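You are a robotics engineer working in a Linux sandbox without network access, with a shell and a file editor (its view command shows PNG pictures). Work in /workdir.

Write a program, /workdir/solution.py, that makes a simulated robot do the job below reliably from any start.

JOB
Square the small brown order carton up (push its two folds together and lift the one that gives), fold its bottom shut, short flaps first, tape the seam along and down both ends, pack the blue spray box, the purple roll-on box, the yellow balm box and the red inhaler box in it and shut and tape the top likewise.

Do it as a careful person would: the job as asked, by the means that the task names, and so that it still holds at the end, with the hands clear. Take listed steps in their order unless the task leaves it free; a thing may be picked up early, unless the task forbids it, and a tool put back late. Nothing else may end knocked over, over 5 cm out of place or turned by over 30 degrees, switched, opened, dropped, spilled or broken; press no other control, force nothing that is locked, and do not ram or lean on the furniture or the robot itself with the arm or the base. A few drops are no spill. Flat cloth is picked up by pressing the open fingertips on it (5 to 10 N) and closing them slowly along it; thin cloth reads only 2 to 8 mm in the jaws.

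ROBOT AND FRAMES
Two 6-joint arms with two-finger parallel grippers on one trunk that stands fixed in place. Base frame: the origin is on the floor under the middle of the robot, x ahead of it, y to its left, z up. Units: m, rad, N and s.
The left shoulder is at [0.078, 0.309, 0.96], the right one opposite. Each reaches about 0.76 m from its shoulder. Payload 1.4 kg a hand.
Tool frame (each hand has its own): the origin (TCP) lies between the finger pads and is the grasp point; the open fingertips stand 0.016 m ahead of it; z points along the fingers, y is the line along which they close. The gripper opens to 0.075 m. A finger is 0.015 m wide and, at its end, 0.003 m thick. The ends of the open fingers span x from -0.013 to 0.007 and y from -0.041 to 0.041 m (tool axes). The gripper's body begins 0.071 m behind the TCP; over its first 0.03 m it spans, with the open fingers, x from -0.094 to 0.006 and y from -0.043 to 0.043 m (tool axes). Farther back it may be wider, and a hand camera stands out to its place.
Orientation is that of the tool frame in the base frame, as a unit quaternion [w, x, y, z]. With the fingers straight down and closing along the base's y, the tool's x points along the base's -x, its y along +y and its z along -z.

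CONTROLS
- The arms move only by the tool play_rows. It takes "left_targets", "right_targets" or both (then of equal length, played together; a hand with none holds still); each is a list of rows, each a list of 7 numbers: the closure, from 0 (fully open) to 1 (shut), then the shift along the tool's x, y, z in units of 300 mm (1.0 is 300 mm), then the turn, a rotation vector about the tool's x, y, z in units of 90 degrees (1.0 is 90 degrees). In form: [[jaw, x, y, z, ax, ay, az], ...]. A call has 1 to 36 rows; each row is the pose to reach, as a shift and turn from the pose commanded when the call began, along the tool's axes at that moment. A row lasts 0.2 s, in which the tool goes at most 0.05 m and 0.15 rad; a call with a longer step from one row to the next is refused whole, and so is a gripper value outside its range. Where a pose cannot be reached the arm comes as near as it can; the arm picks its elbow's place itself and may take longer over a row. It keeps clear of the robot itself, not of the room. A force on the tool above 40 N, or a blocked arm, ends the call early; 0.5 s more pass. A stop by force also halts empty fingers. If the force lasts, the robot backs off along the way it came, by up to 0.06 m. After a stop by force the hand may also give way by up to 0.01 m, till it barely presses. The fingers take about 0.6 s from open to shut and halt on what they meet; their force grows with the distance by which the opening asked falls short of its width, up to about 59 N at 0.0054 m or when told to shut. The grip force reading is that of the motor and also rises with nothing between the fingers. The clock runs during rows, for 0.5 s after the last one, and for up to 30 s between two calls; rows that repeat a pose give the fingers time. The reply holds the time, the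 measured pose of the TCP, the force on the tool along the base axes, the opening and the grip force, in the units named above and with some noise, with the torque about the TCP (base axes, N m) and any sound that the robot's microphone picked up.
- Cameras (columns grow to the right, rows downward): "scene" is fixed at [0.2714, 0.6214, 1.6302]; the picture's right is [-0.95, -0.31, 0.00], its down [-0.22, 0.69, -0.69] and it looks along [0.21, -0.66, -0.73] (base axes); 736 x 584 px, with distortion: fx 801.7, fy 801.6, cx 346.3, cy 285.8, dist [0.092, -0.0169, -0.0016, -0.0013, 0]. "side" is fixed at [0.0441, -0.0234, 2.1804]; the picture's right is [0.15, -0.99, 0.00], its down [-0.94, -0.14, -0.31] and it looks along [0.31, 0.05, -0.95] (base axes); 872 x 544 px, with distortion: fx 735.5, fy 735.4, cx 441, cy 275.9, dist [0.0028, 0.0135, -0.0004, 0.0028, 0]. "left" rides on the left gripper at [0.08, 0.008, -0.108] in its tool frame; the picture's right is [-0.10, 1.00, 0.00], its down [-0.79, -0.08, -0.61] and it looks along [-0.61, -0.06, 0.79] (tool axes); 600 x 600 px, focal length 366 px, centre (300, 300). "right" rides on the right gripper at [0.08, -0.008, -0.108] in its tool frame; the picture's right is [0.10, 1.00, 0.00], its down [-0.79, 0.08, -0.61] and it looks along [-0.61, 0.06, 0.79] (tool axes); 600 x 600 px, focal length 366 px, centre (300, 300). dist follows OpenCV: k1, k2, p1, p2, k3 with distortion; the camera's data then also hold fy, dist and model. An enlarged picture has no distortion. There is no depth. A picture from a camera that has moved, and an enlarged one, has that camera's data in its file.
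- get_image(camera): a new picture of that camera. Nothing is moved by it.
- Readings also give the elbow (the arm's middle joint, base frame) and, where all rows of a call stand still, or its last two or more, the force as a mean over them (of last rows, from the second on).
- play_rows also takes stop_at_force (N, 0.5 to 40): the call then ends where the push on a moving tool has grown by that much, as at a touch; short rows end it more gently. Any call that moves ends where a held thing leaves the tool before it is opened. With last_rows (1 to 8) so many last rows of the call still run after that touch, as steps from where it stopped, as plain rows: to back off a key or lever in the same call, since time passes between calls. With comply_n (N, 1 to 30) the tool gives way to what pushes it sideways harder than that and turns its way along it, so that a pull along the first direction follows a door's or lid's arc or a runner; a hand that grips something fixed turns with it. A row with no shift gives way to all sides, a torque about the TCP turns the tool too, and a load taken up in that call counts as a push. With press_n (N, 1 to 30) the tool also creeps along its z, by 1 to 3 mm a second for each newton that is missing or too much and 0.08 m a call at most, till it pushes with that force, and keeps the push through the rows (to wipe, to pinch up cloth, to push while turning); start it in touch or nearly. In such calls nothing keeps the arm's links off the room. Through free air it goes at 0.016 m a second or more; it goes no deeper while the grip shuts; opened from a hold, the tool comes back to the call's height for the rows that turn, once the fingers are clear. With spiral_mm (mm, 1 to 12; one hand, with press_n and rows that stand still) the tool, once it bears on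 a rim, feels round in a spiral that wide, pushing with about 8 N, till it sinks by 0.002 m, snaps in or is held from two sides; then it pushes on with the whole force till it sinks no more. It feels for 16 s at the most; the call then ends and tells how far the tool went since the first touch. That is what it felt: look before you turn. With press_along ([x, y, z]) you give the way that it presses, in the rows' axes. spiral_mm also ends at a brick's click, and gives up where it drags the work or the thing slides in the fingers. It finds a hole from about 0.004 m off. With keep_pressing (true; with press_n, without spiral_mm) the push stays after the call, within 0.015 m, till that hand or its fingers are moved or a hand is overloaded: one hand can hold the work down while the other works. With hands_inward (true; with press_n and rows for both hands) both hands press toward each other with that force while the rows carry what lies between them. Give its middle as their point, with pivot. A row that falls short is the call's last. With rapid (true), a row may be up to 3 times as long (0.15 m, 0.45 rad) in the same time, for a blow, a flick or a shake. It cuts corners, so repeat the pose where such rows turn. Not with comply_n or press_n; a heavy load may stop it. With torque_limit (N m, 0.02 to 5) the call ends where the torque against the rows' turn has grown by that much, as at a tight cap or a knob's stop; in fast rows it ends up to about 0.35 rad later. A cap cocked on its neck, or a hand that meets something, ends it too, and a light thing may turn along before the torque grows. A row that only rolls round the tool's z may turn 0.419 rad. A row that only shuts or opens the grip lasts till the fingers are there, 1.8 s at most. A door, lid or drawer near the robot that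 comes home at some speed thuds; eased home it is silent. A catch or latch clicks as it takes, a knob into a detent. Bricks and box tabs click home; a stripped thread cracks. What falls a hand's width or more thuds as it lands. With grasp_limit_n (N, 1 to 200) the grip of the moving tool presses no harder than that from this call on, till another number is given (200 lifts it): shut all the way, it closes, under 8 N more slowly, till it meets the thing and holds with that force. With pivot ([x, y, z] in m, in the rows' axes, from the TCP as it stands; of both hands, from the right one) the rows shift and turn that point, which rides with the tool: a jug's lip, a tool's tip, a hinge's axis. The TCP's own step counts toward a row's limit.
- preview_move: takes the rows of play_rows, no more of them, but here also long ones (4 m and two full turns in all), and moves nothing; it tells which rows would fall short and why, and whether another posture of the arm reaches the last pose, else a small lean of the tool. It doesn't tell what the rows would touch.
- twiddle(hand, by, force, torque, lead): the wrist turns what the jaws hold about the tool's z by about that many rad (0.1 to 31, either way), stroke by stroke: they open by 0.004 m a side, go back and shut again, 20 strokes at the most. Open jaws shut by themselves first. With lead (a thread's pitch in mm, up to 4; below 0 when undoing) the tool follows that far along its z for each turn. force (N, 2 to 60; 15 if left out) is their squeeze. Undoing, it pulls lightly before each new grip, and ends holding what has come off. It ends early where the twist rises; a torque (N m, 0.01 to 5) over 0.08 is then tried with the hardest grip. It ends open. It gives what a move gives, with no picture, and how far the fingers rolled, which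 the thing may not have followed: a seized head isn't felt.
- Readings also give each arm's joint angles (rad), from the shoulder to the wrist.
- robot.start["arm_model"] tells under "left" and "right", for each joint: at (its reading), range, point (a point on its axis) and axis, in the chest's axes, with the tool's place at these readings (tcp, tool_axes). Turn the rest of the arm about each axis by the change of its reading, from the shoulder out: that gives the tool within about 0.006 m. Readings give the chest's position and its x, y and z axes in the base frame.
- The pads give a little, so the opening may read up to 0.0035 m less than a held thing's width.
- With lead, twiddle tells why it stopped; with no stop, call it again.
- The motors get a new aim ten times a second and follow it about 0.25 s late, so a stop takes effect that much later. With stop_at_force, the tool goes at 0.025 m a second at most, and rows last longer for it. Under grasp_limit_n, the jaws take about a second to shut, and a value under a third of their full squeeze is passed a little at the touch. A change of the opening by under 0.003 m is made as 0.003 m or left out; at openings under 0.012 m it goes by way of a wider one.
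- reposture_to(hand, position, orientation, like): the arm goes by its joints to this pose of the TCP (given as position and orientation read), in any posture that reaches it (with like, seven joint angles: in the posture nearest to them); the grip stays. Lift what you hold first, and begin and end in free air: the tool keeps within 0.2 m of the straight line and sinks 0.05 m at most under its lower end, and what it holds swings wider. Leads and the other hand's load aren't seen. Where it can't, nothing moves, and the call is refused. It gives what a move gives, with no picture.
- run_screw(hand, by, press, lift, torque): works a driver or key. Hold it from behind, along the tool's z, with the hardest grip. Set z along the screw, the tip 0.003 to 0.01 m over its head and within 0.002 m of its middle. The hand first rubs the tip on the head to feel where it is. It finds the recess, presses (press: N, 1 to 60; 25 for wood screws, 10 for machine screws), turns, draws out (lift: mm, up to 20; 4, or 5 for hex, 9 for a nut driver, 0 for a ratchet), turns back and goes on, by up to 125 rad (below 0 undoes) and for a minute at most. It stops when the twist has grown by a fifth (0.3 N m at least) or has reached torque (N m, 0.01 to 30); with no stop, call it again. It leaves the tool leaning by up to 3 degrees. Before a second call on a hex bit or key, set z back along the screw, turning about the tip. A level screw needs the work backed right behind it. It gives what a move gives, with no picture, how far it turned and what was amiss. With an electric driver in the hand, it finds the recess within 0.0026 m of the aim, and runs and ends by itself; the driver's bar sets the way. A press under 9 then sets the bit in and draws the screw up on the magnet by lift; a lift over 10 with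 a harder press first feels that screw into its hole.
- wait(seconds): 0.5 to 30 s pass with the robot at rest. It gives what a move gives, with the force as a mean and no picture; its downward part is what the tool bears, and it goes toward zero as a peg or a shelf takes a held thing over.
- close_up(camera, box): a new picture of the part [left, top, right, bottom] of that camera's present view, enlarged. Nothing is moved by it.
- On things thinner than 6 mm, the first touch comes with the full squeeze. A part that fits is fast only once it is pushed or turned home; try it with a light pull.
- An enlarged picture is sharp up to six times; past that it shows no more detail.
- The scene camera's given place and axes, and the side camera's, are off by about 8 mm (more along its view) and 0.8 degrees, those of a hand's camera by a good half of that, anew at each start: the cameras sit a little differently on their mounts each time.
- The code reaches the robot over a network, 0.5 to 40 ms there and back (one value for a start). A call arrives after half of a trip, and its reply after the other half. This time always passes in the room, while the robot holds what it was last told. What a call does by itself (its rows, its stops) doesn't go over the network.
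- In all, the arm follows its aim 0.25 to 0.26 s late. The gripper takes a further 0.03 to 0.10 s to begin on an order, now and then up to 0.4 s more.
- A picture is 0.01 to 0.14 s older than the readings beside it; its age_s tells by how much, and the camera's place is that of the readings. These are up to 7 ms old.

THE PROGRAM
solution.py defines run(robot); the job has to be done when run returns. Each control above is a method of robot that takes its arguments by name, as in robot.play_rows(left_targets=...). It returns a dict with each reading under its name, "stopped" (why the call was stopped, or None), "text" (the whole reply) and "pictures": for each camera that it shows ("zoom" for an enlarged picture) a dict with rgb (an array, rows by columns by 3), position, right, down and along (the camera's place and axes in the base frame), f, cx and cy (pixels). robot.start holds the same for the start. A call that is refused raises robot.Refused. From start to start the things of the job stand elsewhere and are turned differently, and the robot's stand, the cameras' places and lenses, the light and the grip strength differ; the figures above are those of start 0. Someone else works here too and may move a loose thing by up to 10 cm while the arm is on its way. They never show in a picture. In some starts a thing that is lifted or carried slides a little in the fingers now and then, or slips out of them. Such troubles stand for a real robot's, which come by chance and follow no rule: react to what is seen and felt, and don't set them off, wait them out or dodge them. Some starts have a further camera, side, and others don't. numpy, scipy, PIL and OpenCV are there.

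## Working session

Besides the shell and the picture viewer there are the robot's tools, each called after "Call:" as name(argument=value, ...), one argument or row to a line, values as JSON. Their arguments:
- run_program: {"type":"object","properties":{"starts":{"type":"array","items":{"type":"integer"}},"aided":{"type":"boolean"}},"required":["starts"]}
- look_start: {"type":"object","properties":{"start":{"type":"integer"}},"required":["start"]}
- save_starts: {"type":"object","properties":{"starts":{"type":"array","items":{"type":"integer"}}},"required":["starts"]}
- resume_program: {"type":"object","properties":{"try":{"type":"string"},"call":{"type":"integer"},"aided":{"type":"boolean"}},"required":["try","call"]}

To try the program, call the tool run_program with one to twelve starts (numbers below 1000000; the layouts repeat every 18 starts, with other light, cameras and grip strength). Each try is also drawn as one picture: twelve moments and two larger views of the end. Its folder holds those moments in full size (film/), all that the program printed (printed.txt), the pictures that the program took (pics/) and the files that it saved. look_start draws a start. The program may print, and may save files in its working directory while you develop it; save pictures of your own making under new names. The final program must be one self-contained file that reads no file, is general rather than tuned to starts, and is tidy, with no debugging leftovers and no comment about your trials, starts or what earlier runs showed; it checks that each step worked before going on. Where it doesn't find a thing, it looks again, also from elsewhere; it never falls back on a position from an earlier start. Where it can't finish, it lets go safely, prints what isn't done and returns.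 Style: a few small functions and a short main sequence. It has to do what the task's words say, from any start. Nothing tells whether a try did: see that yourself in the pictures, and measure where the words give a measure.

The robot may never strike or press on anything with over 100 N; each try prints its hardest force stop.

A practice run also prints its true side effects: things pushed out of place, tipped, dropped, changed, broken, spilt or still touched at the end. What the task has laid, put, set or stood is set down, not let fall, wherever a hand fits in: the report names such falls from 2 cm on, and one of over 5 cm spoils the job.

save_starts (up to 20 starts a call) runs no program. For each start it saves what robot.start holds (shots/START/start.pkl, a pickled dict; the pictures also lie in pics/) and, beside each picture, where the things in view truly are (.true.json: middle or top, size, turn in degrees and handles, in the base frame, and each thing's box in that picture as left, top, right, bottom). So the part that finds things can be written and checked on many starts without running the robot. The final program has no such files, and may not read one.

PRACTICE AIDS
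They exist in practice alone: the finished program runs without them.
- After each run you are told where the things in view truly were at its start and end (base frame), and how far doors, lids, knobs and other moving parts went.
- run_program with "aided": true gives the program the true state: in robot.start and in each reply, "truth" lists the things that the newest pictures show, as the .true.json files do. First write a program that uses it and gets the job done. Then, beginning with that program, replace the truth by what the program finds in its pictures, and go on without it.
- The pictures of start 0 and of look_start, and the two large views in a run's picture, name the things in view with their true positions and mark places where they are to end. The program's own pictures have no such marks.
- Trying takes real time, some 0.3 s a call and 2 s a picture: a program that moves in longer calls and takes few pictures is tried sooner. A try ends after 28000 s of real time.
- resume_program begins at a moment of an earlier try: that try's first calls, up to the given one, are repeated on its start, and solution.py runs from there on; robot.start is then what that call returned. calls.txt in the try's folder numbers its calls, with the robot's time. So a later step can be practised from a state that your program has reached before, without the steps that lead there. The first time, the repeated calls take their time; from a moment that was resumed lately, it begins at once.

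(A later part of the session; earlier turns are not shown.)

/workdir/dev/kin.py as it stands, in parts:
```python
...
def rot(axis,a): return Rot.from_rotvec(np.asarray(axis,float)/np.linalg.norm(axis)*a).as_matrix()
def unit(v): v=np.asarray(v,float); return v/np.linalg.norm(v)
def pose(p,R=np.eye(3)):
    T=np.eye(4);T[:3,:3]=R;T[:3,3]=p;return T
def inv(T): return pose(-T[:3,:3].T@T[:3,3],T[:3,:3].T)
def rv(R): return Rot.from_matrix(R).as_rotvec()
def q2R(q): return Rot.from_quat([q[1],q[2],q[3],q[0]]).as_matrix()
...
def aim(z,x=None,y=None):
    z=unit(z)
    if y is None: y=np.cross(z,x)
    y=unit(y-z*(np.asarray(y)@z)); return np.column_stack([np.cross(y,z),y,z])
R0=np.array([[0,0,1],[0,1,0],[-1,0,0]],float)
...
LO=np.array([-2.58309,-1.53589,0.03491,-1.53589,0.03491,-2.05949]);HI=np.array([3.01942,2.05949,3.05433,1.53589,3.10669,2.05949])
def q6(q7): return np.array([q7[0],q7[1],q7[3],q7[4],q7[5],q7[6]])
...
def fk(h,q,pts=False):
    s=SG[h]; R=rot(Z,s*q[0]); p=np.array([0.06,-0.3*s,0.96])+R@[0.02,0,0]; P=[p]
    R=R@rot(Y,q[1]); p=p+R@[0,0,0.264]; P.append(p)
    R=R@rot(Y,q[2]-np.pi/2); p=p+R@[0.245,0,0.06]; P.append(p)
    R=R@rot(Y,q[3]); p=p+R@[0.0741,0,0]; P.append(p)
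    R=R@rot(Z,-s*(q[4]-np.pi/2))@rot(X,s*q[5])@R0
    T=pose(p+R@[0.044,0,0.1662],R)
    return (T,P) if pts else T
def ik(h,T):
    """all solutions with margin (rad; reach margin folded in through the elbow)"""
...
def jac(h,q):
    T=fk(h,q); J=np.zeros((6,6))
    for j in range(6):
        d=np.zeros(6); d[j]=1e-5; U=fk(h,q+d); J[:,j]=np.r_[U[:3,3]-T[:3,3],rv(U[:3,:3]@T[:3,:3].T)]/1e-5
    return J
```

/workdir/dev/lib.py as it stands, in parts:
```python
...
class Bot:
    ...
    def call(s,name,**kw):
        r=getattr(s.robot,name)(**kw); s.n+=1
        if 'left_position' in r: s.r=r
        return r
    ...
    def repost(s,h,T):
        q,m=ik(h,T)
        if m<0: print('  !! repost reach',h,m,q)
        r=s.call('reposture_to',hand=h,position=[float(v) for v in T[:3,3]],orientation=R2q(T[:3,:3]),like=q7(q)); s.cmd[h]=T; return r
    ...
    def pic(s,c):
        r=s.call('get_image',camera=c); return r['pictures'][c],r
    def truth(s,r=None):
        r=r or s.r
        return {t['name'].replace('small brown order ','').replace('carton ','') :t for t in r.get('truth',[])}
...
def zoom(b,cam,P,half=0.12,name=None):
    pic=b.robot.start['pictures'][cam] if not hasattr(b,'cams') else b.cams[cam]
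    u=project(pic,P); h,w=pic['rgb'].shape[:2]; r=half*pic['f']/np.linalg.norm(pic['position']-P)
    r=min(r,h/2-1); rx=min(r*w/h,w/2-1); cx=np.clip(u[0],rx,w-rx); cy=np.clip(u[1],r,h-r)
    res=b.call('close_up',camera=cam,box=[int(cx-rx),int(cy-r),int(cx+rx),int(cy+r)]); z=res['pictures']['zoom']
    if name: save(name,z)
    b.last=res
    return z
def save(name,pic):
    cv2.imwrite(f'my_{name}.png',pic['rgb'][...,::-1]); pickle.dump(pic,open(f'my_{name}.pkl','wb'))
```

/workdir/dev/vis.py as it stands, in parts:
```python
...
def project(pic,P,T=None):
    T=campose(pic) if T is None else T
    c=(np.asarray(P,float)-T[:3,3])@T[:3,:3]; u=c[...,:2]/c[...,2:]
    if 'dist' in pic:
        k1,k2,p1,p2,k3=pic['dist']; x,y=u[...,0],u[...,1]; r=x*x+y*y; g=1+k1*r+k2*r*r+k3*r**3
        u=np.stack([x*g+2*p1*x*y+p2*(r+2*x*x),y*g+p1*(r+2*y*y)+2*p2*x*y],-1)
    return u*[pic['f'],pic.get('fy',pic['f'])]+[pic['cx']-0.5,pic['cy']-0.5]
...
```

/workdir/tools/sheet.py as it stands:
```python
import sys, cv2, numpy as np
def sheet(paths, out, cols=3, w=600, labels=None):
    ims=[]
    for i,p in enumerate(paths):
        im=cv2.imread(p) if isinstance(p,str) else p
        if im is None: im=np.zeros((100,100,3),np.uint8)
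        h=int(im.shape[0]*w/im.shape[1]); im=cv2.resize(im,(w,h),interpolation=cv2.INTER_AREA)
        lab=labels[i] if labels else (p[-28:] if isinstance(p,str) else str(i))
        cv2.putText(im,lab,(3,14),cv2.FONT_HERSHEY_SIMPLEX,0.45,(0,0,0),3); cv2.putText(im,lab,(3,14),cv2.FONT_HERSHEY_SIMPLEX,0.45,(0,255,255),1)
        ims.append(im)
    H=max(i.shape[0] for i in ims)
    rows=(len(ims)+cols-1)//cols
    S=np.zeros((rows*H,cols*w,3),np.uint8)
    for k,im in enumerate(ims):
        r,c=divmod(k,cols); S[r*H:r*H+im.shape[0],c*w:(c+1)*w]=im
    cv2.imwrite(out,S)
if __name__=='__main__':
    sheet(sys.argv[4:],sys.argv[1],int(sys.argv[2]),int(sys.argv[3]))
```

Call:
run_program(
  starts=[3],
  aided=true,
)

```text
start 3: the program crashed; ended at 23 s after 27 calls; force stops 1, the hardest at 42 N; side effects: none; picture: runs/005_start3/film.png
truly, at the start (base frame, m): small brown order carton middle [0.395, -0.147, 0.742], turned -108.0 degrees; blue spray box middle [0.285, 0.301, 0.757], turned 43.0 degrees; small brown order carton inside top [0.35, -0.133, 0.818], turned -108.0 degrees; purple roll-on box middle [0.448, 0.285, 0.757], turned -118.0 degrees; yellow balm box middle [0.401, 0.141, 0.757], turned 2.0 degrees; red inhaler box middle [0.385, 0.06, 0.781], turned 4.0 degrees; small brown order carton left bottom flap middle [0.319, -0.097, 0.748], turned to 0.0 degrees (shut 90.0, open 0.0); small brown order carton front bottom flap middle [0.308, -0.12, 0.742], turned to 0.0 degrees (shut 90.0, open 0.0); small brown order carton left wall middle [0.403, -0.124, 0.748], turned to 2.0 degrees (shut 90.0, open 0.0); small brown order carton back bottom flap middle [0.262, -0.262, 0.751], turned to 0.0 degrees (shut 90.0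, open 0.0); small brown order carton right bottom flap middle [0.258, -0.287, 0.744], turned to -0.0 degrees (shut 90.0, open 0.0); small brown order carton back wall middle [0.349, -0.29, 0.751], turned to 178.0 degrees (shut 90.0, open 0.0); small brown order carton left top flap middle [0.486, -0.15, 0.748], turned to 0.0 degrees (shut 90.0, open 0.0); small brown order carton front top flap middle [0.482, -0.175, 0.742], turned to 0.0 degrees (shut 90.0, open 0.0); small brown order carton right wall middle [0.342, -0.314, 0.744], turned to 2.0 degrees (shut 90.0, open 0.0); carton leaflet middle [0.638, 0.12, 0.873], turned -90.0 degrees
truly, at the end (base frame, m): small brown order carton middle [0.395, -0.147, 0.742], turned -108.0 degrees; blue spray box middle [0.285, 0.301, 0.757], turned 43.0 degrees; small brown order carton inside top [0.35, -0.133, 0.818], turned -108.0 degrees; purple roll-on box middle [0.448, 0.285, 0.757], turned -118.0 degrees; yellow balm box middle [0.401, 0.141, 0.757], turned 2.0 degrees; red inhaler box middle [0.385, 0.06, 0.781], turned 4.0 degrees; small brown order carton right wall middle [0.342, -0.314, 0.744], turned to 2.0 degrees (shut 90.0, open 0.0); small brown order carton back wall middle [0.349, -0.29, 0.751], turned to 178.0 degrees (shut 90.0, open 0.0); small brown order carton right bottom flap middle [0.258, -0.287, 0.744], turned to -0.0 degrees (shut 90.0, open 0.0); small brown order carton right top flap middle [0.425, -0.341, 0.744], turned to -0.0 degrees (shut 90.0, open 0.0); small brown order carton back bottom flap middle [0.262, -0.262, 0.751], turned to 0.0 degrees (shut 90.0, open 0.0); small brown order carton back top flap middle [0.436, -0.318, 0.751], turned to 0.0 degrees (shut 90.0, open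 0.0); red tape gun middle [0.449, -0.521, 0.769], turned 10.0 degrees; small brown order carton left bottom flap middle [0.319, -0.097, 0.748], turned to 0.0 degrees (shut 90.0, open 0.0); small brown order carton front bottom flap middle [0.308, -0.12, 0.742], turned to 0.0 degrees (shut 90.0, open 0.0); small brown order carton front top flap middle [0.482, -0.175, 0.742], turned to 0.0 degrees (shut 90.0, open 0.0)
truly, parts that move: small brown order carton left bottom flap turns from 90 (shut) to 0 (open) degrees: 0 at the start, 0 to 0 on the way, 0 at the end; small brown order carton front bottom flap turns from 90 (shut) to 0 (open) degrees: 0 at the start, 0 to 0 on the way, 0 at the end; small brown order carton left wall turns from 90 (shut) to 0 (open) degrees: 2 at the start, 2 to 2 on the way, 2 at the end; small brown order carton back bottom flap turns from 90 (shut) to 0 (open) degrees: 0 at the start, 0 to 0 on the way, 0 at the end; small brown order carton right bottom flap turns from 90 (shut) to 0 (open) degrees: -0 at the start, -0 to -0 on the way, -0 at the end; small brown order carton back wall turns from 90 (shut) to 0 (open) degrees: 178 at the start, 178 to 178 on the way, 178 at the end; small brown order carton left top flap turns from 90 (shut) to 0 (open) degrees: 0 at the start, 0 to 0 on the way, 0 at the end; small brown order carton front top flap turns from 90 (shut) to 0 (open) degrees: 0 at the start, 0 to 0 on the way, 0 at the end
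  [-0.0012 -0.0208 -0.01    0.0152  0.0072 -0.0122] [-0.01, 0.07, 0.07]
19 0.745 r p [ 0.3048 -0.4242  0.7553] e [ 4.8 -4.2 10.3] [-0.8 -0.8  0.7] F [-1.7 -0.6  7.1] op 0.0
       [-0.0012 -0.0309 -0.0102  0.0245  0.0072 -0.0122] [0.07, 0.0, 0.03]
20 0.74 r p [ 0.3047 -0.4245  0.7548] e [ 4.7 -4.5 14.8] [-0.8 -0.8  0.6] F [-1.3  0.1 10.5] op 0.0
       [-0.0012 -0.0463 -0.0121  0.0408  0.0072 -0.0122] [0.07, 0.01, 0.06]
21 0.735 r p [ 0.3041 -0.4246  0.7543] e [ 4.1 -4.6 19.3] [-0.8 -0.8  0.6] F [-1.5  1.4 15.2] op 0.0
       [-0.0012 -0.0609 -0.0135  0.0568  0.0092 -0.0142] [0.14, -0.09, 0.04]
22 0.73 r p [ 0.3041 -0.4247  0.7538] e [ 4.1 -4.7 23.8] [-0.8 -0.7  0.6] F [-3.6  1.3 20. ] op 0.0
       [-0.0012 -0.0757 -0.0146  0.0747  0.0092 -0.0142] [0.1, -0.13, 0.07]
23 0.72 r p [ 0.3045 -0.4246  0.753 ] e [ 4.5 -4.6 33. ] [-0.7 -0.3  0.6] F [-4.2  1.5 28.9] op 0.0
       [-0.0012 -0.101  -0.0264  0.1188  0.0092 -0.0122] [0.13, -0.25, 0.13]
24 0.71 r p [ 0.3028 -0.424   0.7498] e [ 2.8 -4.  39.8] [-0.3  0.6  0.6] F [-2.3  1.6 34.7] op 0.0
       [-0.0032 -0.119  -0.0327  0.1581  0.0092 -0.0122] [0.11, -0.3, 0.12]
STOP 25 stopped in row 2 (right hand): the force on the tool passed its limit at 42 N (the readings are from after the stop); the commanded pose is now the measured one
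25 0.7 r p [ 0.3046 -0.4247  0.7553] e [0. 0. 0.] [0. 0. 0.] F [-1.3  1.7  5.9] op 0.0
       [-0.0009  0.0011  0.0005  0.0003  0.0008  0.0021] [0.03, 0.03, -0.01]
  !! repost reach right -0.2397297032332555 [-0.3796  1.1179  0.5278  1.7756  1.6805 -0.3642]
Traceback (most recent call last):
  File "solution.py", line 17, in run
    b.repost('right',pose(p,down(yaw,tilt))); b.go(jr=0); pic,r=b.pic('right'); save(f'h{k}',pic)
    ~~~~~~~~^^^^^^^^^^^^^^^^^^^^^^^^^^^^^^^^
  File "/workdir/dev/lib.py", line 52, in repost
    r=s.call('reposture_to',hand=h,position=[float(v) for v in T[:3,3]],orientation=R2q(T[:3,:3]),like=q7(q)); s.cmd[h]=T; return r
  File "/workdir/dev/lib.py", line 16, in call
    r=getattr(s.robot,name)(**kw); s.n+=1
Refused: it found no way there; nothing moved
```

```bash
cd /workdir; head -12 runs/005_start3/printed.txt; python3 tools/sheet.py v/a.png 2 872 runs/005_start3/my_g?.png
```

```text
1.1490767403455784
15 0.77 r p [ 0.3029 -0.4241  0.7765] e [ 2.9 -4.1  6.5] [-0.6 -0.5  0.8] F [ 0.2 -1.1  2.2] op 0.0
       [-0.0032 -0.0158 -0.013   0.0202  0.0072 -0.0152] [-0.04, 0.13, 0.07]
16 0.76 r p [ 0.304  -0.4238  0.7673] e [ 4.  -3.8  7.3] [-0.7 -0.7  0.7] F [ 0.3 -1.1  1.7] op 0.0
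       [-0.0012 -0.0202 -0.0093  0.0139  0.0072 -0.0122] [-0.02, 0.06, 0.08]
17 0.755 r p [ 0.3031 -0.4235  0.762 ] e [ 3.1 -3.5  7. ] [-0.7 -0.6  0.6] F [-0.3 -0.3  3. ] op 0.0
       [-0.0012 -0.0219 -0.0073  0.0136  0.0072 -0.0122] [0.02, 0.05, 0.09]
18 0.75 r p [ 0.3035 -0.4237  0.7567] e [ 3.5 -3.7  6.7] [-0.7 -0.6  0.6] F [0.1 0.3 2.5] op 0.0
       [-0.0012 -0.0208 -0.01    0.0152  0.0072 -0.0122] [-0.01, 0.07, 0.07]
19 0.745 r p [ 0.3048 -0.4242  0.7553] e [ 4.8 -4.2 10.3] [-0.8 -0.8  0.7] F [-1.7 -0.6  7.1] op 0.0
       [-0.0012 -0.0309 -0.0102  0.0245  0.0072 -0.0122] [0.07, 0.0, 0.03]
20 0.74 r p [ 0.3047 -0.4245  0.7548] e [ 4.7 -4.5 14.8] [-0.8 -0.8  0.6] F [-1.3  0.1 10.5] op 0.0
```

View /workdir/v/a.png

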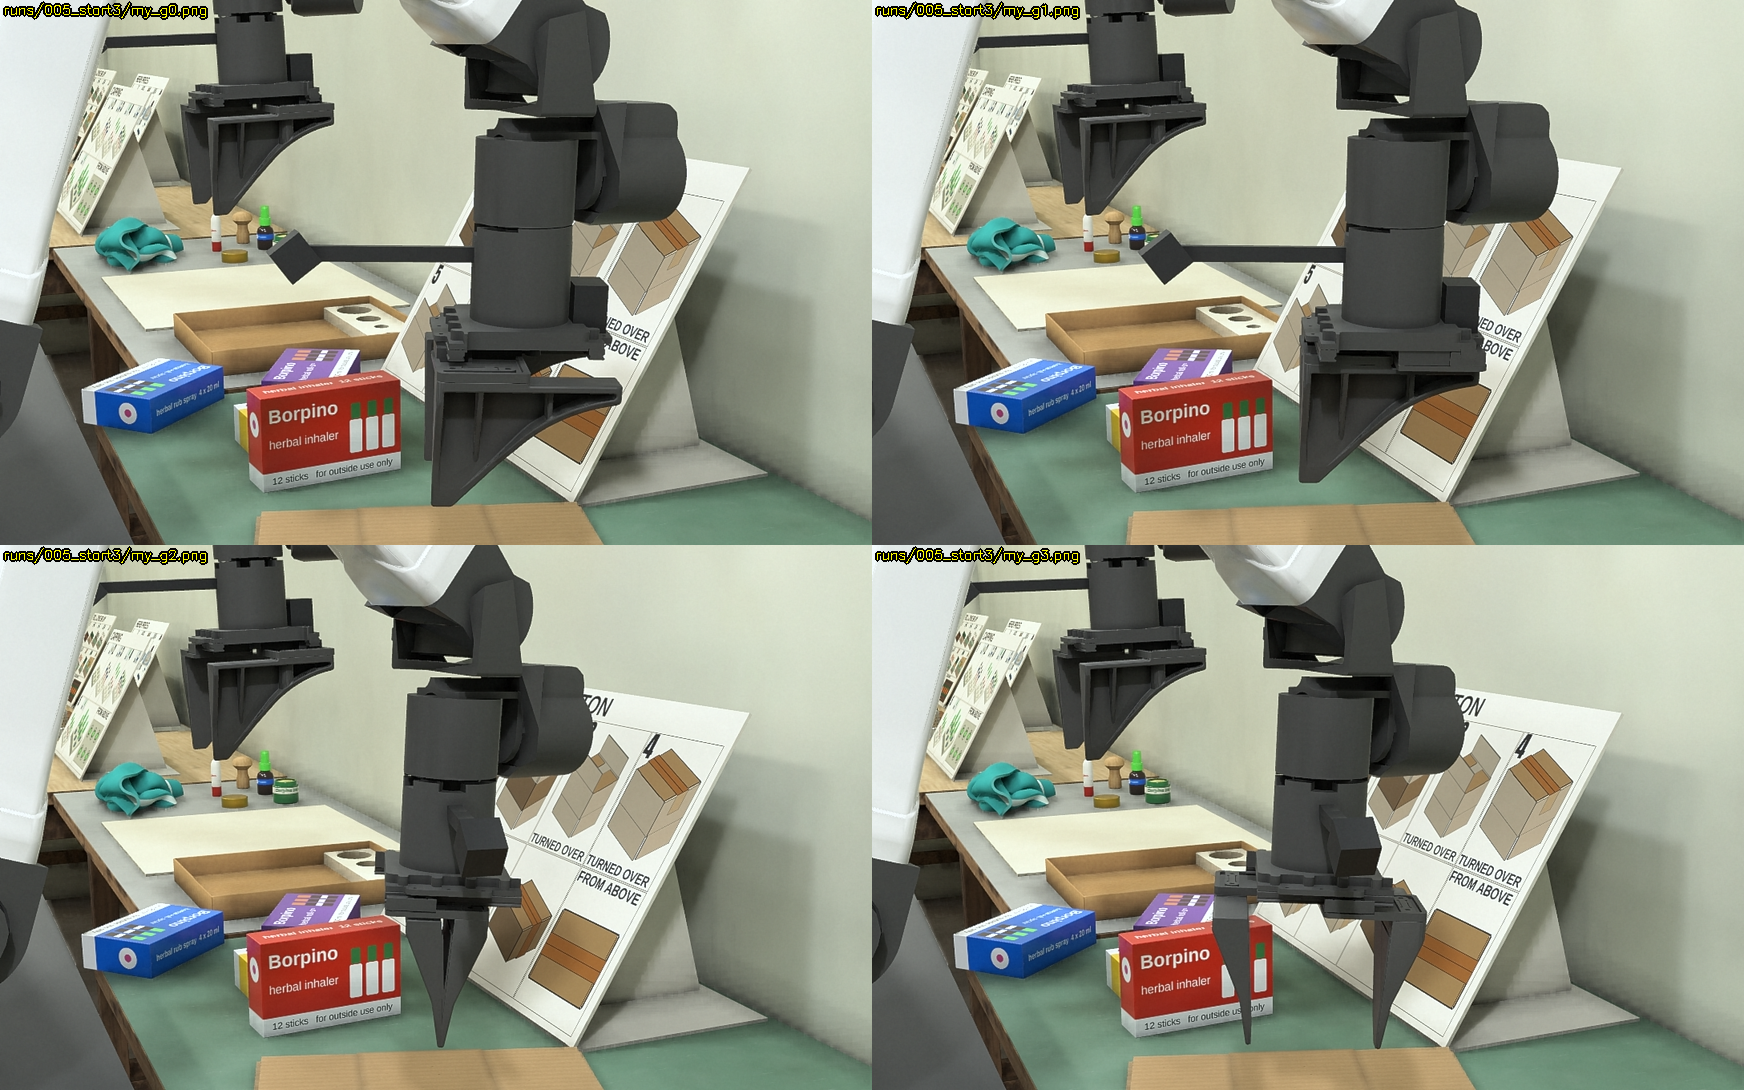

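```bash
cd /workdir
cat >> dev/lib.py <<'EOF'
CAM={'right':np.array([0.08,-0.008,-0.108]),'left':np.array([0.08,0.008,-0.108])}
def lookpose(h,P,dirn,dist,up=0.35,zmin=0.80):
    """camera looks at P along dirn (P is 'up' rad above the picture's middle); best roll by joint margin"""
    a=np.array([-0.61,0,0.79]); a=rot(Y,up)@a; dirn=unit(dirn); best=None
    for r in np.arange(0,6.28,0.1):
        B=rot(dirn,r)@aim(dirn,x=[0.3,0.2,1]); R=B@aim(a,y=Y).T
        T=pose(P-dirn*dist-R@CAM[h],R); m=ik(h,T)[1]
        low=min((T@[x,0,z,1])[2] for x,z in [(0,0.016),(-0.094,-0.05),(0.1,-0.108)])
        if low>zmin and (best is None or m>best[0]): best=(m,T)
    return best
EOF
cat > solution.py <<'EOF'
import sys; sys.path.insert(0,'/workdir/dev')
from lib import *
def run(robot):
    b=Bot(robot)
    G=np.array([0.46,-0.52,0.769]); N=np.array([0.58,-0.50,0.769]); Hd=np.array([0.38,-0.54,0.769])
    for k,(P,d,dist) in enumerate([(G,[0,0,-1],0.30),(N,[0,0,-1],0.22),(N,[0,-1,-0.8],0.25),(N,[0.3,-0.6,-0.8],0.22),(Hd,[0,0,-1],0.22),(Hd,[0.2,-1,-0.5],0.28),(N,[0.1,0.7,-1],0.25)]):
        m,T=lookpose('right',P,d,dist,zmin=0.82); print(k,m)
        if m<0.0: continue
        b.repost('right',T); pic,r=b.pic('right'); save(f'h{k}',pic)
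        u=project(pic,P); w=190 if k in(0,5) else 110
        u=np.clip(u,w,600-w); z=b.call('close_up',camera='right',box=[int(u[0]-w),int(u[1]-w),int(u[0]+w),int(u[1]+w)])['pictures']['zoom']; save(f'z{k}',z)
    print(b.truth(r).get('red tape gun'))
EOF
```

```text
(no output)
```

Call:
run_program(
  starts=[3],
  aided=true,
)

```text
start 3: the program ran to its end; ended at 9 s after 18 calls; force stops 0; side effects: none; picture: runs/006_start3/film.png
truly, at the start (base frame, m): small brown order carton middle [0.395, -0.147, 0.742], turned -108.0 degrees; blue spray box middle [0.285, 0.301, 0.757], turned 43.0 degrees; small brown order carton inside top [0.35, -0.133, 0.818], turned -108.0 degrees; purple roll-on box middle [0.448, 0.285, 0.757], turned -118.0 degrees; yellow balm box middle [0.401, 0.141, 0.757], turned 2.0 degrees; red inhaler box middle [0.385, 0.06, 0.781], turned 4.0 degrees; small brown order carton left bottom flap middle [0.319, -0.097, 0.748], turned to 0.0 degrees (shut 90.0, open 0.0); small brown order carton front bottom flap middle [0.308, -0.12, 0.742], turned to 0.0 degrees (shut 90.0, open 0.0); small brown order carton left wall middle [0.403, -0.124, 0.748], turned to 2.0 degrees (shut 90.0, open 0.0); small brown order carton back bottom flap middle [0.262, -0.262, 0.751], turned to 0.0 degrees (shut 90.0, open 0.0); small brown order carton right bottom flap middle [0.258, -0.287, 0.744], turned to -0.0 degrees (shut 90.0, open 0.0); small brown order carton back wall middle [0.349, -0.29, 0.751], turned to 178.0 degrees (shut 90.0, open 0.0); small brown order carton left top flap middle [0.486, -0.15, 0.748], turned to 0.0 degrees (shut 90.0, open 0.0); small brown order carton front top flap middle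 [0.482, -0.175, 0.742], turned to 0.0 degrees (shut 90.0, open 0.0); small brown order carton right wall middle [0.342, -0.314, 0.744], turned to 2.0 degrees (shut 90.0, open 0.0); carton leaflet middle [0.638, 0.12, 0.873], turned -90.0 degrees
truly, at the end (base frame, m): small brown order carton middle [0.395, -0.147, 0.742], turned -108.0 degrees; blue spray box middle [0.285, 0.301, 0.757], turned 43.0 degrees; small brown order carton inside top [0.35, -0.133, 0.818], turned -108.0 degrees; purple roll-on box middle [0.448, 0.285, 0.757], turned -118.0 degrees; yellow balm box middle [0.401, 0.141, 0.757], turned 2.0 degrees; red inhaler box middle [0.385, 0.06, 0.781], turned 4.0 degrees; small brown order carton right top flap middle [0.425, -0.341, 0.744], turned to -0.0 degrees (shut 90.0, open 0.0); small brown order carton right wall middle [0.342, -0.314, 0.744], turned to 2.0 degrees (shut 90.0, open 0.0); small brown order carton back top flap middle [0.436, -0.318, 0.751], turned to 0.0 degrees (shut 90.0, open 0.0); small brown order carton back wall middle [0.349, -0.29, 0.751], turned to 178.0 degrees (shut 90.0, open 0.0); red tape gun middle [0.449, -0.521, 0.769], turned 10.0 degrees; small brown order carton right bottom flap middle [0.258, -0.287, 0.744], turned to -0.0 degrees (shut 90.0, open 0.0); small brown order carton back bottom flap middle [0.262, -0.262, 0.751], turned to 0.0 degrees (shut 90.0, open 0.0); small brown order carton front top flap middle [0.482, -0.175, 0.742], turned to 0.0 degrees (shut 90.0, open 0.0); small brown order carton left top flap middle [0.486, -0.15, 0.748], turned to 0.0 degrees (shut 90.0, open 0.0); small brown order carton left wall middle [0.403, -0.124, 0.748], turned to 2.0 degrees (shut 90.0,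 open 0.0)
truly, parts that move: small brown order carton left bottom flap turns from 90 (shut) to 0 (open) degrees: 0 at the start, 0 to 0 on the way, 0 at the end; small brown order carton front bottom flap turns from 90 (shut) to 0 (open) degrees: 0 at the start, 0 to 0 on the way, 0 at the end; small brown order carton left wall turns from 90 (shut) to 0 (open) degrees: 2 at the start, 2 to 2 on the way, 2 at the end; small brown order carton back bottom flap turns from 90 (shut) to 0 (open) degrees: 0 at the start, 0 to 0 on the way, 0 at the end; small brown order carton right bottom flap turns from 90 (shut) to 0 (open) degrees: -0 at the start, -0 to -0 on the way, -0 at the end; small brown order carton back wall turns from 90 (shut) to 0 (open) degrees: 178 at the start, 178 to 178 on the way, 178 at the end; small brown order carton left top flap turns from 90 (shut) to 0 (open) degrees: 0 at the start, 0 to 0 on the way, 0 at the end; small brown order carton front top flap turns from 90 (shut) to 0 (open) degrees: 0 at the start, 0 to 0 on the way, 0 at the end
0 0.31366692682657726
1 0.18253953902533193
2 0.3862168899074825
3 0.8122162426750394
4 0.5796942479502352
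5 0.7757863794119442
6 -0.14541328425472533
{'name': 'red tape gun', 'centre': [0.449, -0.521, 0.769], 'size': [0.307, 0.125, 0.058], 'yaw': 10.0, 'tilt': 0, 'foot_top_z': [0.74, 0.798], 'handles': [[0.36, -0.554, 0.769]]}
```

```bash
cd /workdir; python3 tools/sheet.py v/a.png 3 600 runs/006_start3/my_z?.png
```

```text
(no output)
```

View /workdir/v/a.png

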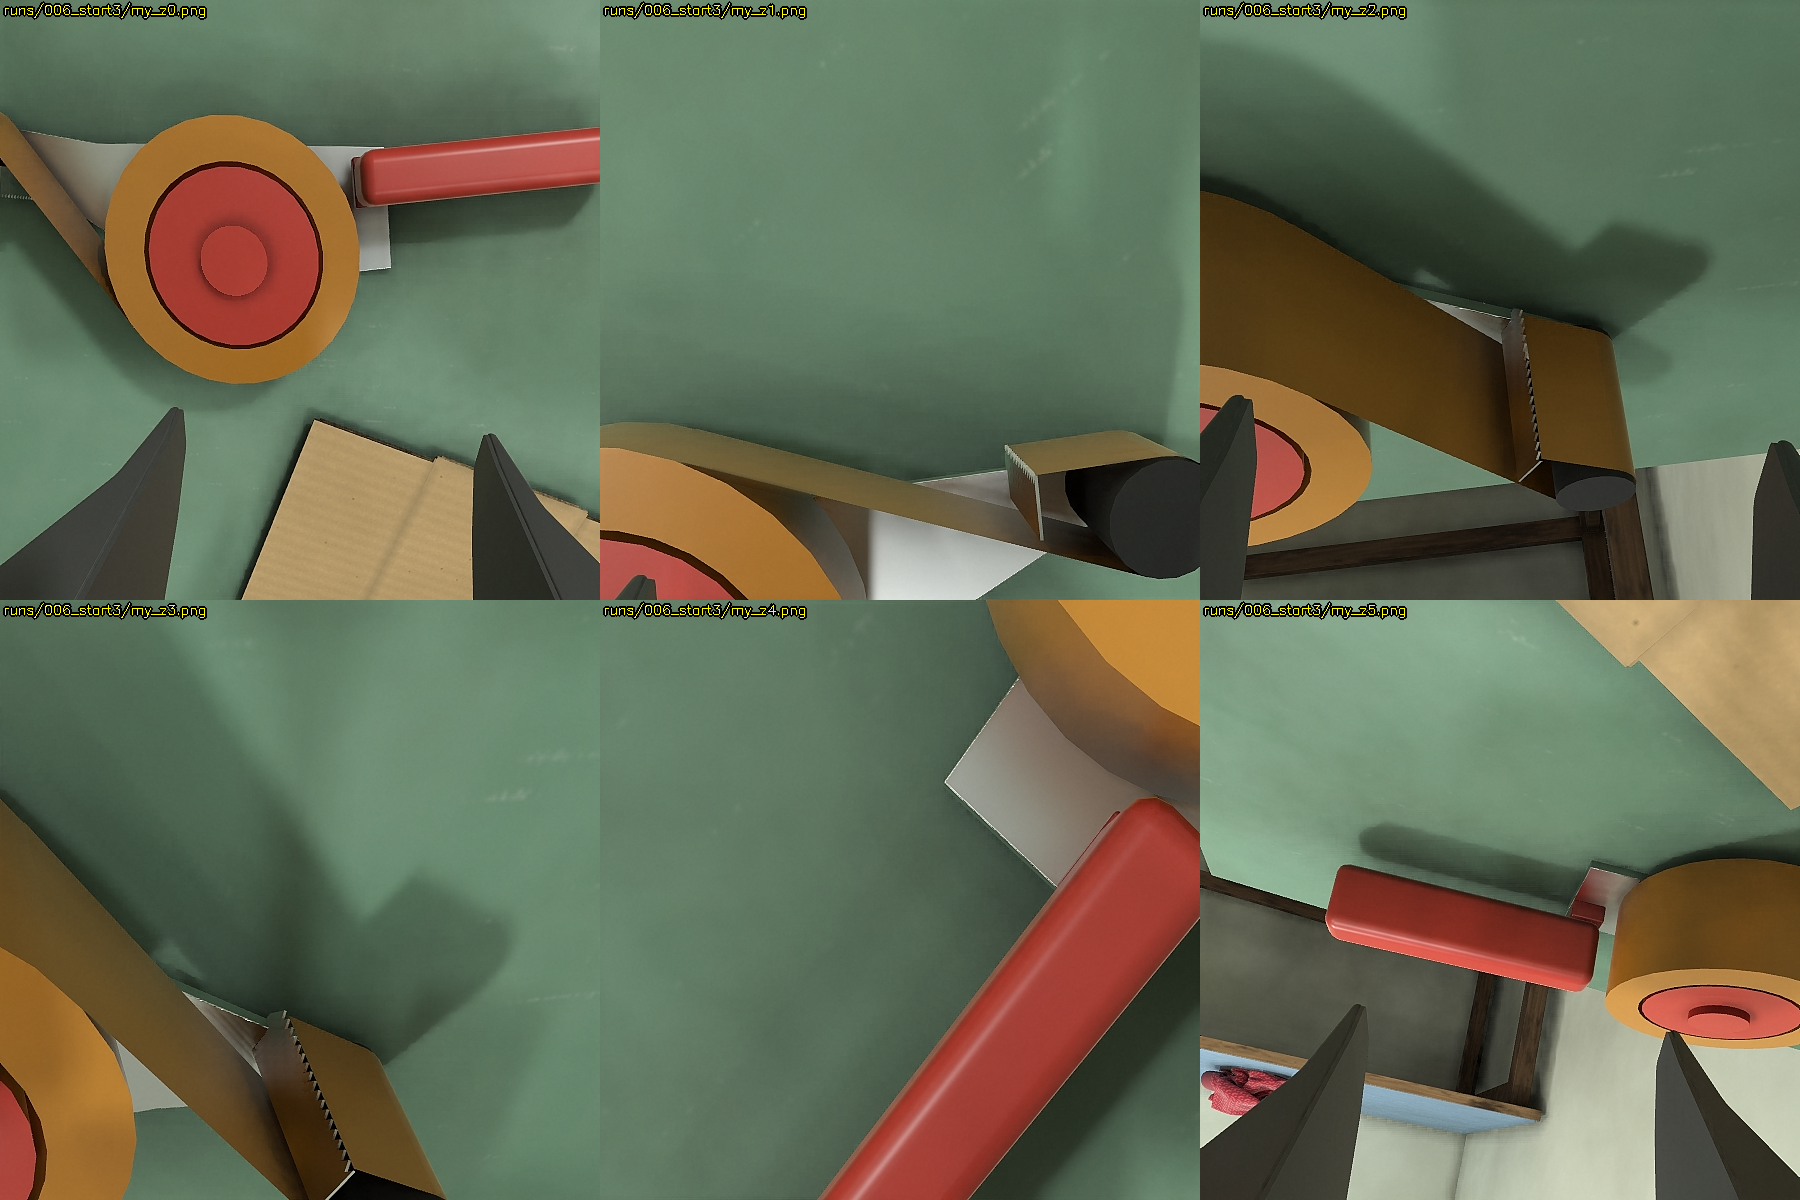

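```bash
cd /workdir; cat >> dev/vis.py <<'EOF'
def loadpic(base):
    import json
    p={k:(np.array(v) if isinstance(v,list) else v) for k,v in json.load(open(base+'.json')).items()}; p['rgb']=cv2.imread(base+'.png')[...,::-1].copy(); return p
def ortho(pic,O,U,V,ur,vr,res=0.0005,T=None,grid=0.01):
    u=np.arange(ur[0],ur[1],res); v=np.arange(vr[1],vr[0],-res); P=np.asarray(O)+u[None,:,None]*np.asarray(U)+v[:,None,None]*np.asarray(V)
    m=project(pic,P,T).astype(np.float32); im=cv2.remap(pic['rgb'],m[...,0],m[...,1],cv2.INTER_CUBIC)[...,::-1].copy()
    if grid:
        for a in np.arange(np.ceil(ur[0]/grid),ur[1]/grid):
            for c in np.arange(np.ceil(vr[0]/grid),vr[1]/grid):
                cv2.circle(im,(int(round((a*grid-ur[0])/res)),int(round((vr[1]-c*grid)/res))),2 if a%5==0 and c%5==0 else 0,(0,255,255) if a or c else (255,0,0),-1)
    return im
EOF
cd dev; cat > /tmp/a.py <<'EOF'
import sys; sys.path.insert(0,'/workdir/dev')
from lib import *
pic=loadpic('/workdir/runs/002_start4/pics/002_zoom')
a=np.radians(10);U=np.array([np.cos(a),np.sin(a),0]);V=np.cross(Z,U)
ims=[ortho(pic,[0.549,-0.521,z],U,V,(-0.19,0.19),(-0.08,0.08),0.00025) for z in (0.794,0.784,0.742)]
cv2.imwrite('/workdir/v/a.png',np.vstack(ims[:2]))
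EOF
python3 /tmp/a.py
```

```text
(no output)
```

View /workdir/v/a.png

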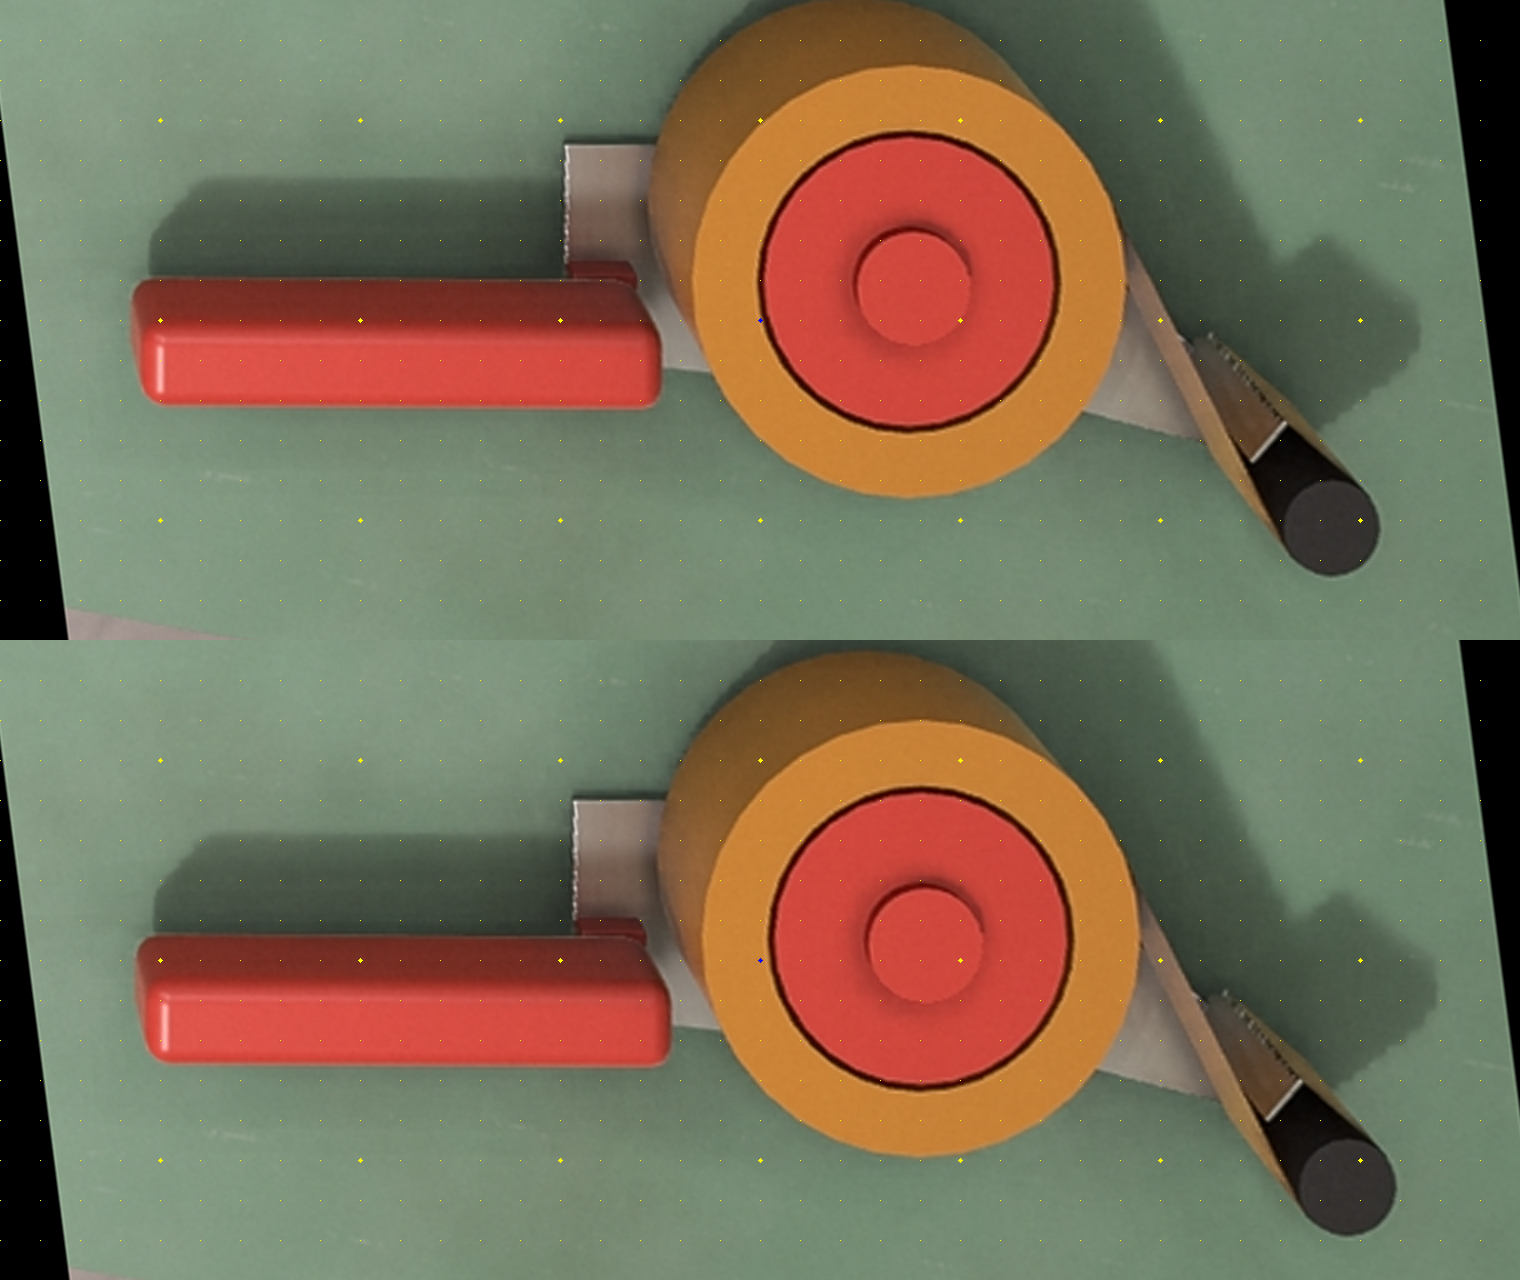

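```bash
cd /workdir
cat > dev/lib.py <<'EOF'
import numpy as np, pickle, cv2, time, os
from kin import *
from vis import *
np.set_printoptions(precision=4,suppress=True,linewidth=200)
H=('left','right')
DEAD=np.array([0.006,0.020,0.017,0.013,0.013,0.013]); BIAS=np.array([0,-0.002,-0.004,0,0,0]); KP=np.array([80,80,80,10,10,10.])
rad=np.radians
def down(yaw=0.0,tilt=0.0):
    return rot(Z,yaw)@rot(Y,-tilt)@np.diag([-1.,1,-1])
def lerp(A,B,t): return pose(A[:3,3]+(B[:3,3]-A[:3,3])*t,A[:3,:3]@Rot.from_rotvec(rv(A[:3,:3].T@B[:3,:3])*t).as_matrix())
def gap(A,B): return np.linalg.norm(B[:3,3]-A[:3,3]),np.linalg.norm(rv(A[:3,:3].T@B[:3,:3]))
def tip(p,R,off=(0,0,0.016)): return pose(np.asarray(p,float)-R@np.asarray(off,float),R)
def shift(T,d): return pose(T[:3,3]+d,T[:3,:3])
def line(A,Bs,v=0.03,w=0.11):
    out=[]
    if isinstance(Bs,np.ndarray): Bs=[Bs]
    for B in Bs:
        d,a=gap(A,B); n=int(max(1,np.ceil(d/v-1e-6),np.ceil(a/w-1e-6)))
        out+=[lerp(A,B,(k+1)/n) for k in range(n)]; A=B
    return out
class Bot:
    def __init__(s,robot):
        s.robot=robot; s.r=robot.start; s.n=0
        s.cmd={h:s.at(h) for h in H}; s.want=dict(s.cmd); s.lead={h:np.zeros(6) for h in H}; s.sag={h:np.zeros(6) for h in H}; s.load={h:None for h in H}
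        s.jaw={h:float(np.clip(1-s.r[h+'_opening']/0.075,0,1)) if s.r[h+'_gripper_force']<3 else 1.0 for h in H}; s.cams=robot.start.get('pictures'); s.states={}; s.tr={}
    def dump(s,name,**kw):
        pickle.dump(dict(cmd=s.cmd,want=s.want,lead=s.lead,sag=s.sag,jaw=s.jaw,cams=s.cams,n=s.n,load=s.load,tr=s.tr,kw=kw),open(f'st_{name}.pkl','wb')); print('== state',name,'call',s.n)
    def restore(s,run,name):
        d=pickle.load(open(f'/workdir/runs/{run}/st_{name}.pkl','rb')); kw=d.pop('kw'); s.__dict__.update(d); return kw
    def at(s,h): return pose(s.r[h+'_position'],q2R(s.r[h+'_orientation']))
    def q(s,h): return q6(s.r[h+'_joint angles'])
    def F(s,h): return np.array(s.r[h+'_contact_force'])
    def call(s,name,**kw):
        r=getattr(s.robot,name)(**kw); s.n+=1
        if 'left_position' in r: s.r=r
        return r
    def send(s,cmds,jaws,**kw):
        n=max(len(p) for p in cmds.values())
        for i in range(0,n,36):
            a={}
            for h,p in cmds.items():
                p=(list(p)+[p[-1]]*n)[i:min(n,i+36)]; C=inv(s.cmd[h]); j=jaws.get(h,s.jaw[h]); s.jaw[h]=j
                a[h+'_targets']=[[float(j)]+[float(v) for v in list((C@T)[:3,3]/0.3)+list(rv((C@T)[:3,:3])/(np.pi/2))] for T in p]
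                s.cmd[h]=p[-1]
            r=s.call('play_rows',**a,**kw)
            if r['stopped']:
                print('STOP',s.n,r['stopped'])
                for h in cmds: s.cmd[h]=s.want[h]=s.at(h); s.lead[h]=np.zeros(6); s.sag[h]=np.zeros(6)
                return r
            extra=[l for l in r['text'].split('\n') if not l.startswith(('t:','left','right','chest'))]
            if extra: print('   NOTE',s.n,extra)
        return r
    def bend(s,h,q):
        if s.load[h] is None: return 0
        w,c=s.load[h]; T=fk(h,q); f=np.array([0,0,w]); return jac(h,q).T@np.r_[f,np.cross(T[:3,:3]@c,f)]/KP
    def target(s,h,q): return fk(h,np.clip(q+s.lead[h]+BIAS+s.sag[h]+s.bend(h,q),LO+0.005,HI-0.005))
    def play(s,paths,jaws={},**kw):
        n=max(len(p) for p in paths.values()); cmds={h:[] for h in paths}; last={h:s.cmd[h] for h in paths}; qp={h:ik(h,s.want[h])[0] for h in paths}; worst={h:(1,0) for h in paths}
        for k in range(n):
            new={}
            for h,p in paths.items():
                T=p[min(k,len(p)-1)]; q,m=ik(h,T); s.want[h]=T
                if m<worst[h][0]: worst[h]=(m,q)
                s.lead[h]=np.clip(s.lead[h]+4*(q-qp[h]),-DEAD,DEAD); qp[h]=q; new[h]=s.target(h,q)
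            m=int(max(max(np.ceil(gap(last[h],new[h])[0]/0.048),np.ceil(gap(last[h],new[h])[1]/0.145),1) for h in paths))
            for h in paths: cmds[h]+=[lerp(last[h],new[h],(i+1)/m) for i in range(m)]
            last=new
        for h in paths:
            if worst[h][0]<0: print('  !! reach',h,worst[h])
        return s.send(cmds,jaws,**kw)
    def go(s,left=None,right=None,v=0.03,w=0.11,jl=None,jr=None,**kw):
        paths={h:line(s.want[h],B,v,w) for h,B in zip(H,(left,right)) if B is not None}
        jaws={h:j for h,j in zip(H,(jl,jr)) if j is not None}
        for h in jaws:
            if h not in paths: paths[h]=[s.want[h]]
        return s.play(paths,jaws,**kw)
    def settle(s,hs,n=2):
        for _ in range(n):
            for h in hs:
                e=ik(h,s.want[h])[0]-s.q(h); e[abs(e)<0.0025]=0
                s.lead[h]=np.where(e!=0,np.sign(e)*DEAD,s.lead[h]) if False else s.lead[h]
                rev=(e*s.lead[h]<0)
                s.lead[h]=np.where(rev,np.sign(e)*DEAD*0.8,s.lead[h]); s.sag[h]=s.sag[h]+np.where(rev,0.5,1)*e
            s.play({h:[s.want[h]] for h in hs})
    def jmove(s,left=None,right=None,**kw):
        paths={}
        for h,B in zip(H,(left,right)):
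            if B is None: continue
            a=ik(h,s.want[h])[0]; c,m=ik(h,B)
            if m<0: print('  !! jmove reach',h,m,c)
            P=[fk(h,a+(c-a)*t) for t in np.linspace(0,1,21)]; G=np.array([gap(u,v) for u,v in zip(P,P[1:])]).max(0)*20; n=int(max(1,np.ceil(G[0]/0.04),np.ceil(G[1]/0.13)))
            paths[h]=[fk(h,a+(c-a)*(k+1)/n) for k in range(n)]; s.sag[h]=np.zeros(6)
        return s.play(paths,**kw)
    def err(s,h):
        A=s.at(h);C=s.want[h]; return (A[:3,3]-C[:3,3])*1000,np.degrees(rv(A[:3,:3]@C[:3,:3].T))
    def show(s,tag='',hs=H):
        print(s.n,tag,' | '.join('%s e%s%s F%s op%.1f'%(h[0],s.err(h)[0].round(0),s.err(h)[1].round(0),s.F(h).round(0),s.r[h+'_opening']*1000) for h in hs).replace('. ',' ').replace('.]',']').replace('  ',' '))
    def pic(s,c,name=None):
        r=s.call('get_image',camera=c); s.note(r)
        if name: save(name,r['pictures'][c])
        return r['pictures'][c]
    def note(s,r):
        s.now={t['name'].replace('small brown order ','').replace('carton ',''):t for t in r.get('truth',[])}; s.tr.update(s.now)
    def state(s,tag=''):
        t=s.now; c=t.get('carton',{})
        print('  T',tag,c.get('centre'),c.get('yaw'),c.get('tilt'),{''.join(w[0] for w in k.split()):v['now'] for k,v in sorted(t.items()) if 'now' in v})
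    def zoom(s,cam,P,half=0.12,name=None):
        pic=s.cams[cam]; P=np.asarray(P)
        u=project(pic,P); h,w=pic['rgb'].shape[:2]; r=half*pic['f']/np.linalg.norm(pic['position']-P)
        r=min(r,h/2-1); rx=min(r*w/h,w/2-1); cx=np.clip(u[0],rx,w-rx); cy=np.clip(u[1],r,h-r)
        res=s.call('close_up',camera=cam,box=[int(cx-rx),int(cy-r),int(cx+rx),int(cy+r)]); z=res['pictures']['zoom']; s.note(res)
        if name: save(name,z)
        return z
def save(name,pic):
    cv2.imwrite(f'my_{name}.png',pic['rgb'][...,::-1]); pickle.dump(pic,open(f'my_{name}.pkl','wb'))
EOF
cat > solution.py <<'EOF'
import sys; sys.path.insert(0,'/workdir/dev')
from lib import *
def run(robot):
    b=Bot(robot); b.note(robot.start)
    c=b.tr['carton']; a=rad(c['yaw']); u=np.array([np.cos(a),np.sin(a),0]); w=np.cross(Z,u); A=np.array(c['centre'])-0.1*u; A[2]=0.74
    RL=rot(w,rad(-35))@down(a+np.pi/2); RR=rot(w,rad(35))@down(a+np.pi/2)
    print(RL[:,2],RR[:,2])
    L0=tip(A-0.015*u,RL); R0=tip(A+0.365*u,RR)
    print(ik('left',L0),ik('right',R0))
    b.go(jl=1,jr=1)
    b.jmove(left=shift(L0,0.12*Z),right=shift(R0,0.12*Z)); b.show('above')
    b.go(left=shift(L0,0.015*Z),right=shift(R0,0.015*Z),v=0.02); b.show('near'); b.settle(H); b.show('settled')
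    b.go(left=shift(L0,-0.002*Z),right=shift(R0,-0.002*Z),v=0.005); b.show('down')
    C=A+0.175*u
    b.zoom('scene',C+0.05*Z,0.25,'a0'); b.state()
    b.go(left=shift(L0,0.02*u-0.002*Z),right=shift(R0,-0.025*u+0.001*Z),v=0.005); b.show('push')
    b.zoom('scene',C+0.05*Z,0.25,'a1'); b.state()
    b.dump('push')
    B=A+0.2*u
    for k,th in enumerate([5,10,20,35,50,70,90]):
        r=0.14 if th<15 else 0.135
        b.go(right=tip(B+r*(np.cos(rad(th))*u+np.sin(rad(th))*Z)+(0.003*u if th>30 else 0),RR),v=0.006); b.show(th)
        b.zoom('scene',C+0.05*Z,0.25,f'b{k}'); b.state()
    b.dump('square')
    b.go(right=shift(b.want['right'],0.08*u),v=0.01); b.zoom('scene',C+0.05*Z,0.25,'c0'); b.state()
    b.call('wait',seconds=10); b.zoom('scene',C+0.05*Z,0.25,'c1'); b.state()
EOF
```

```text
(no output)
```

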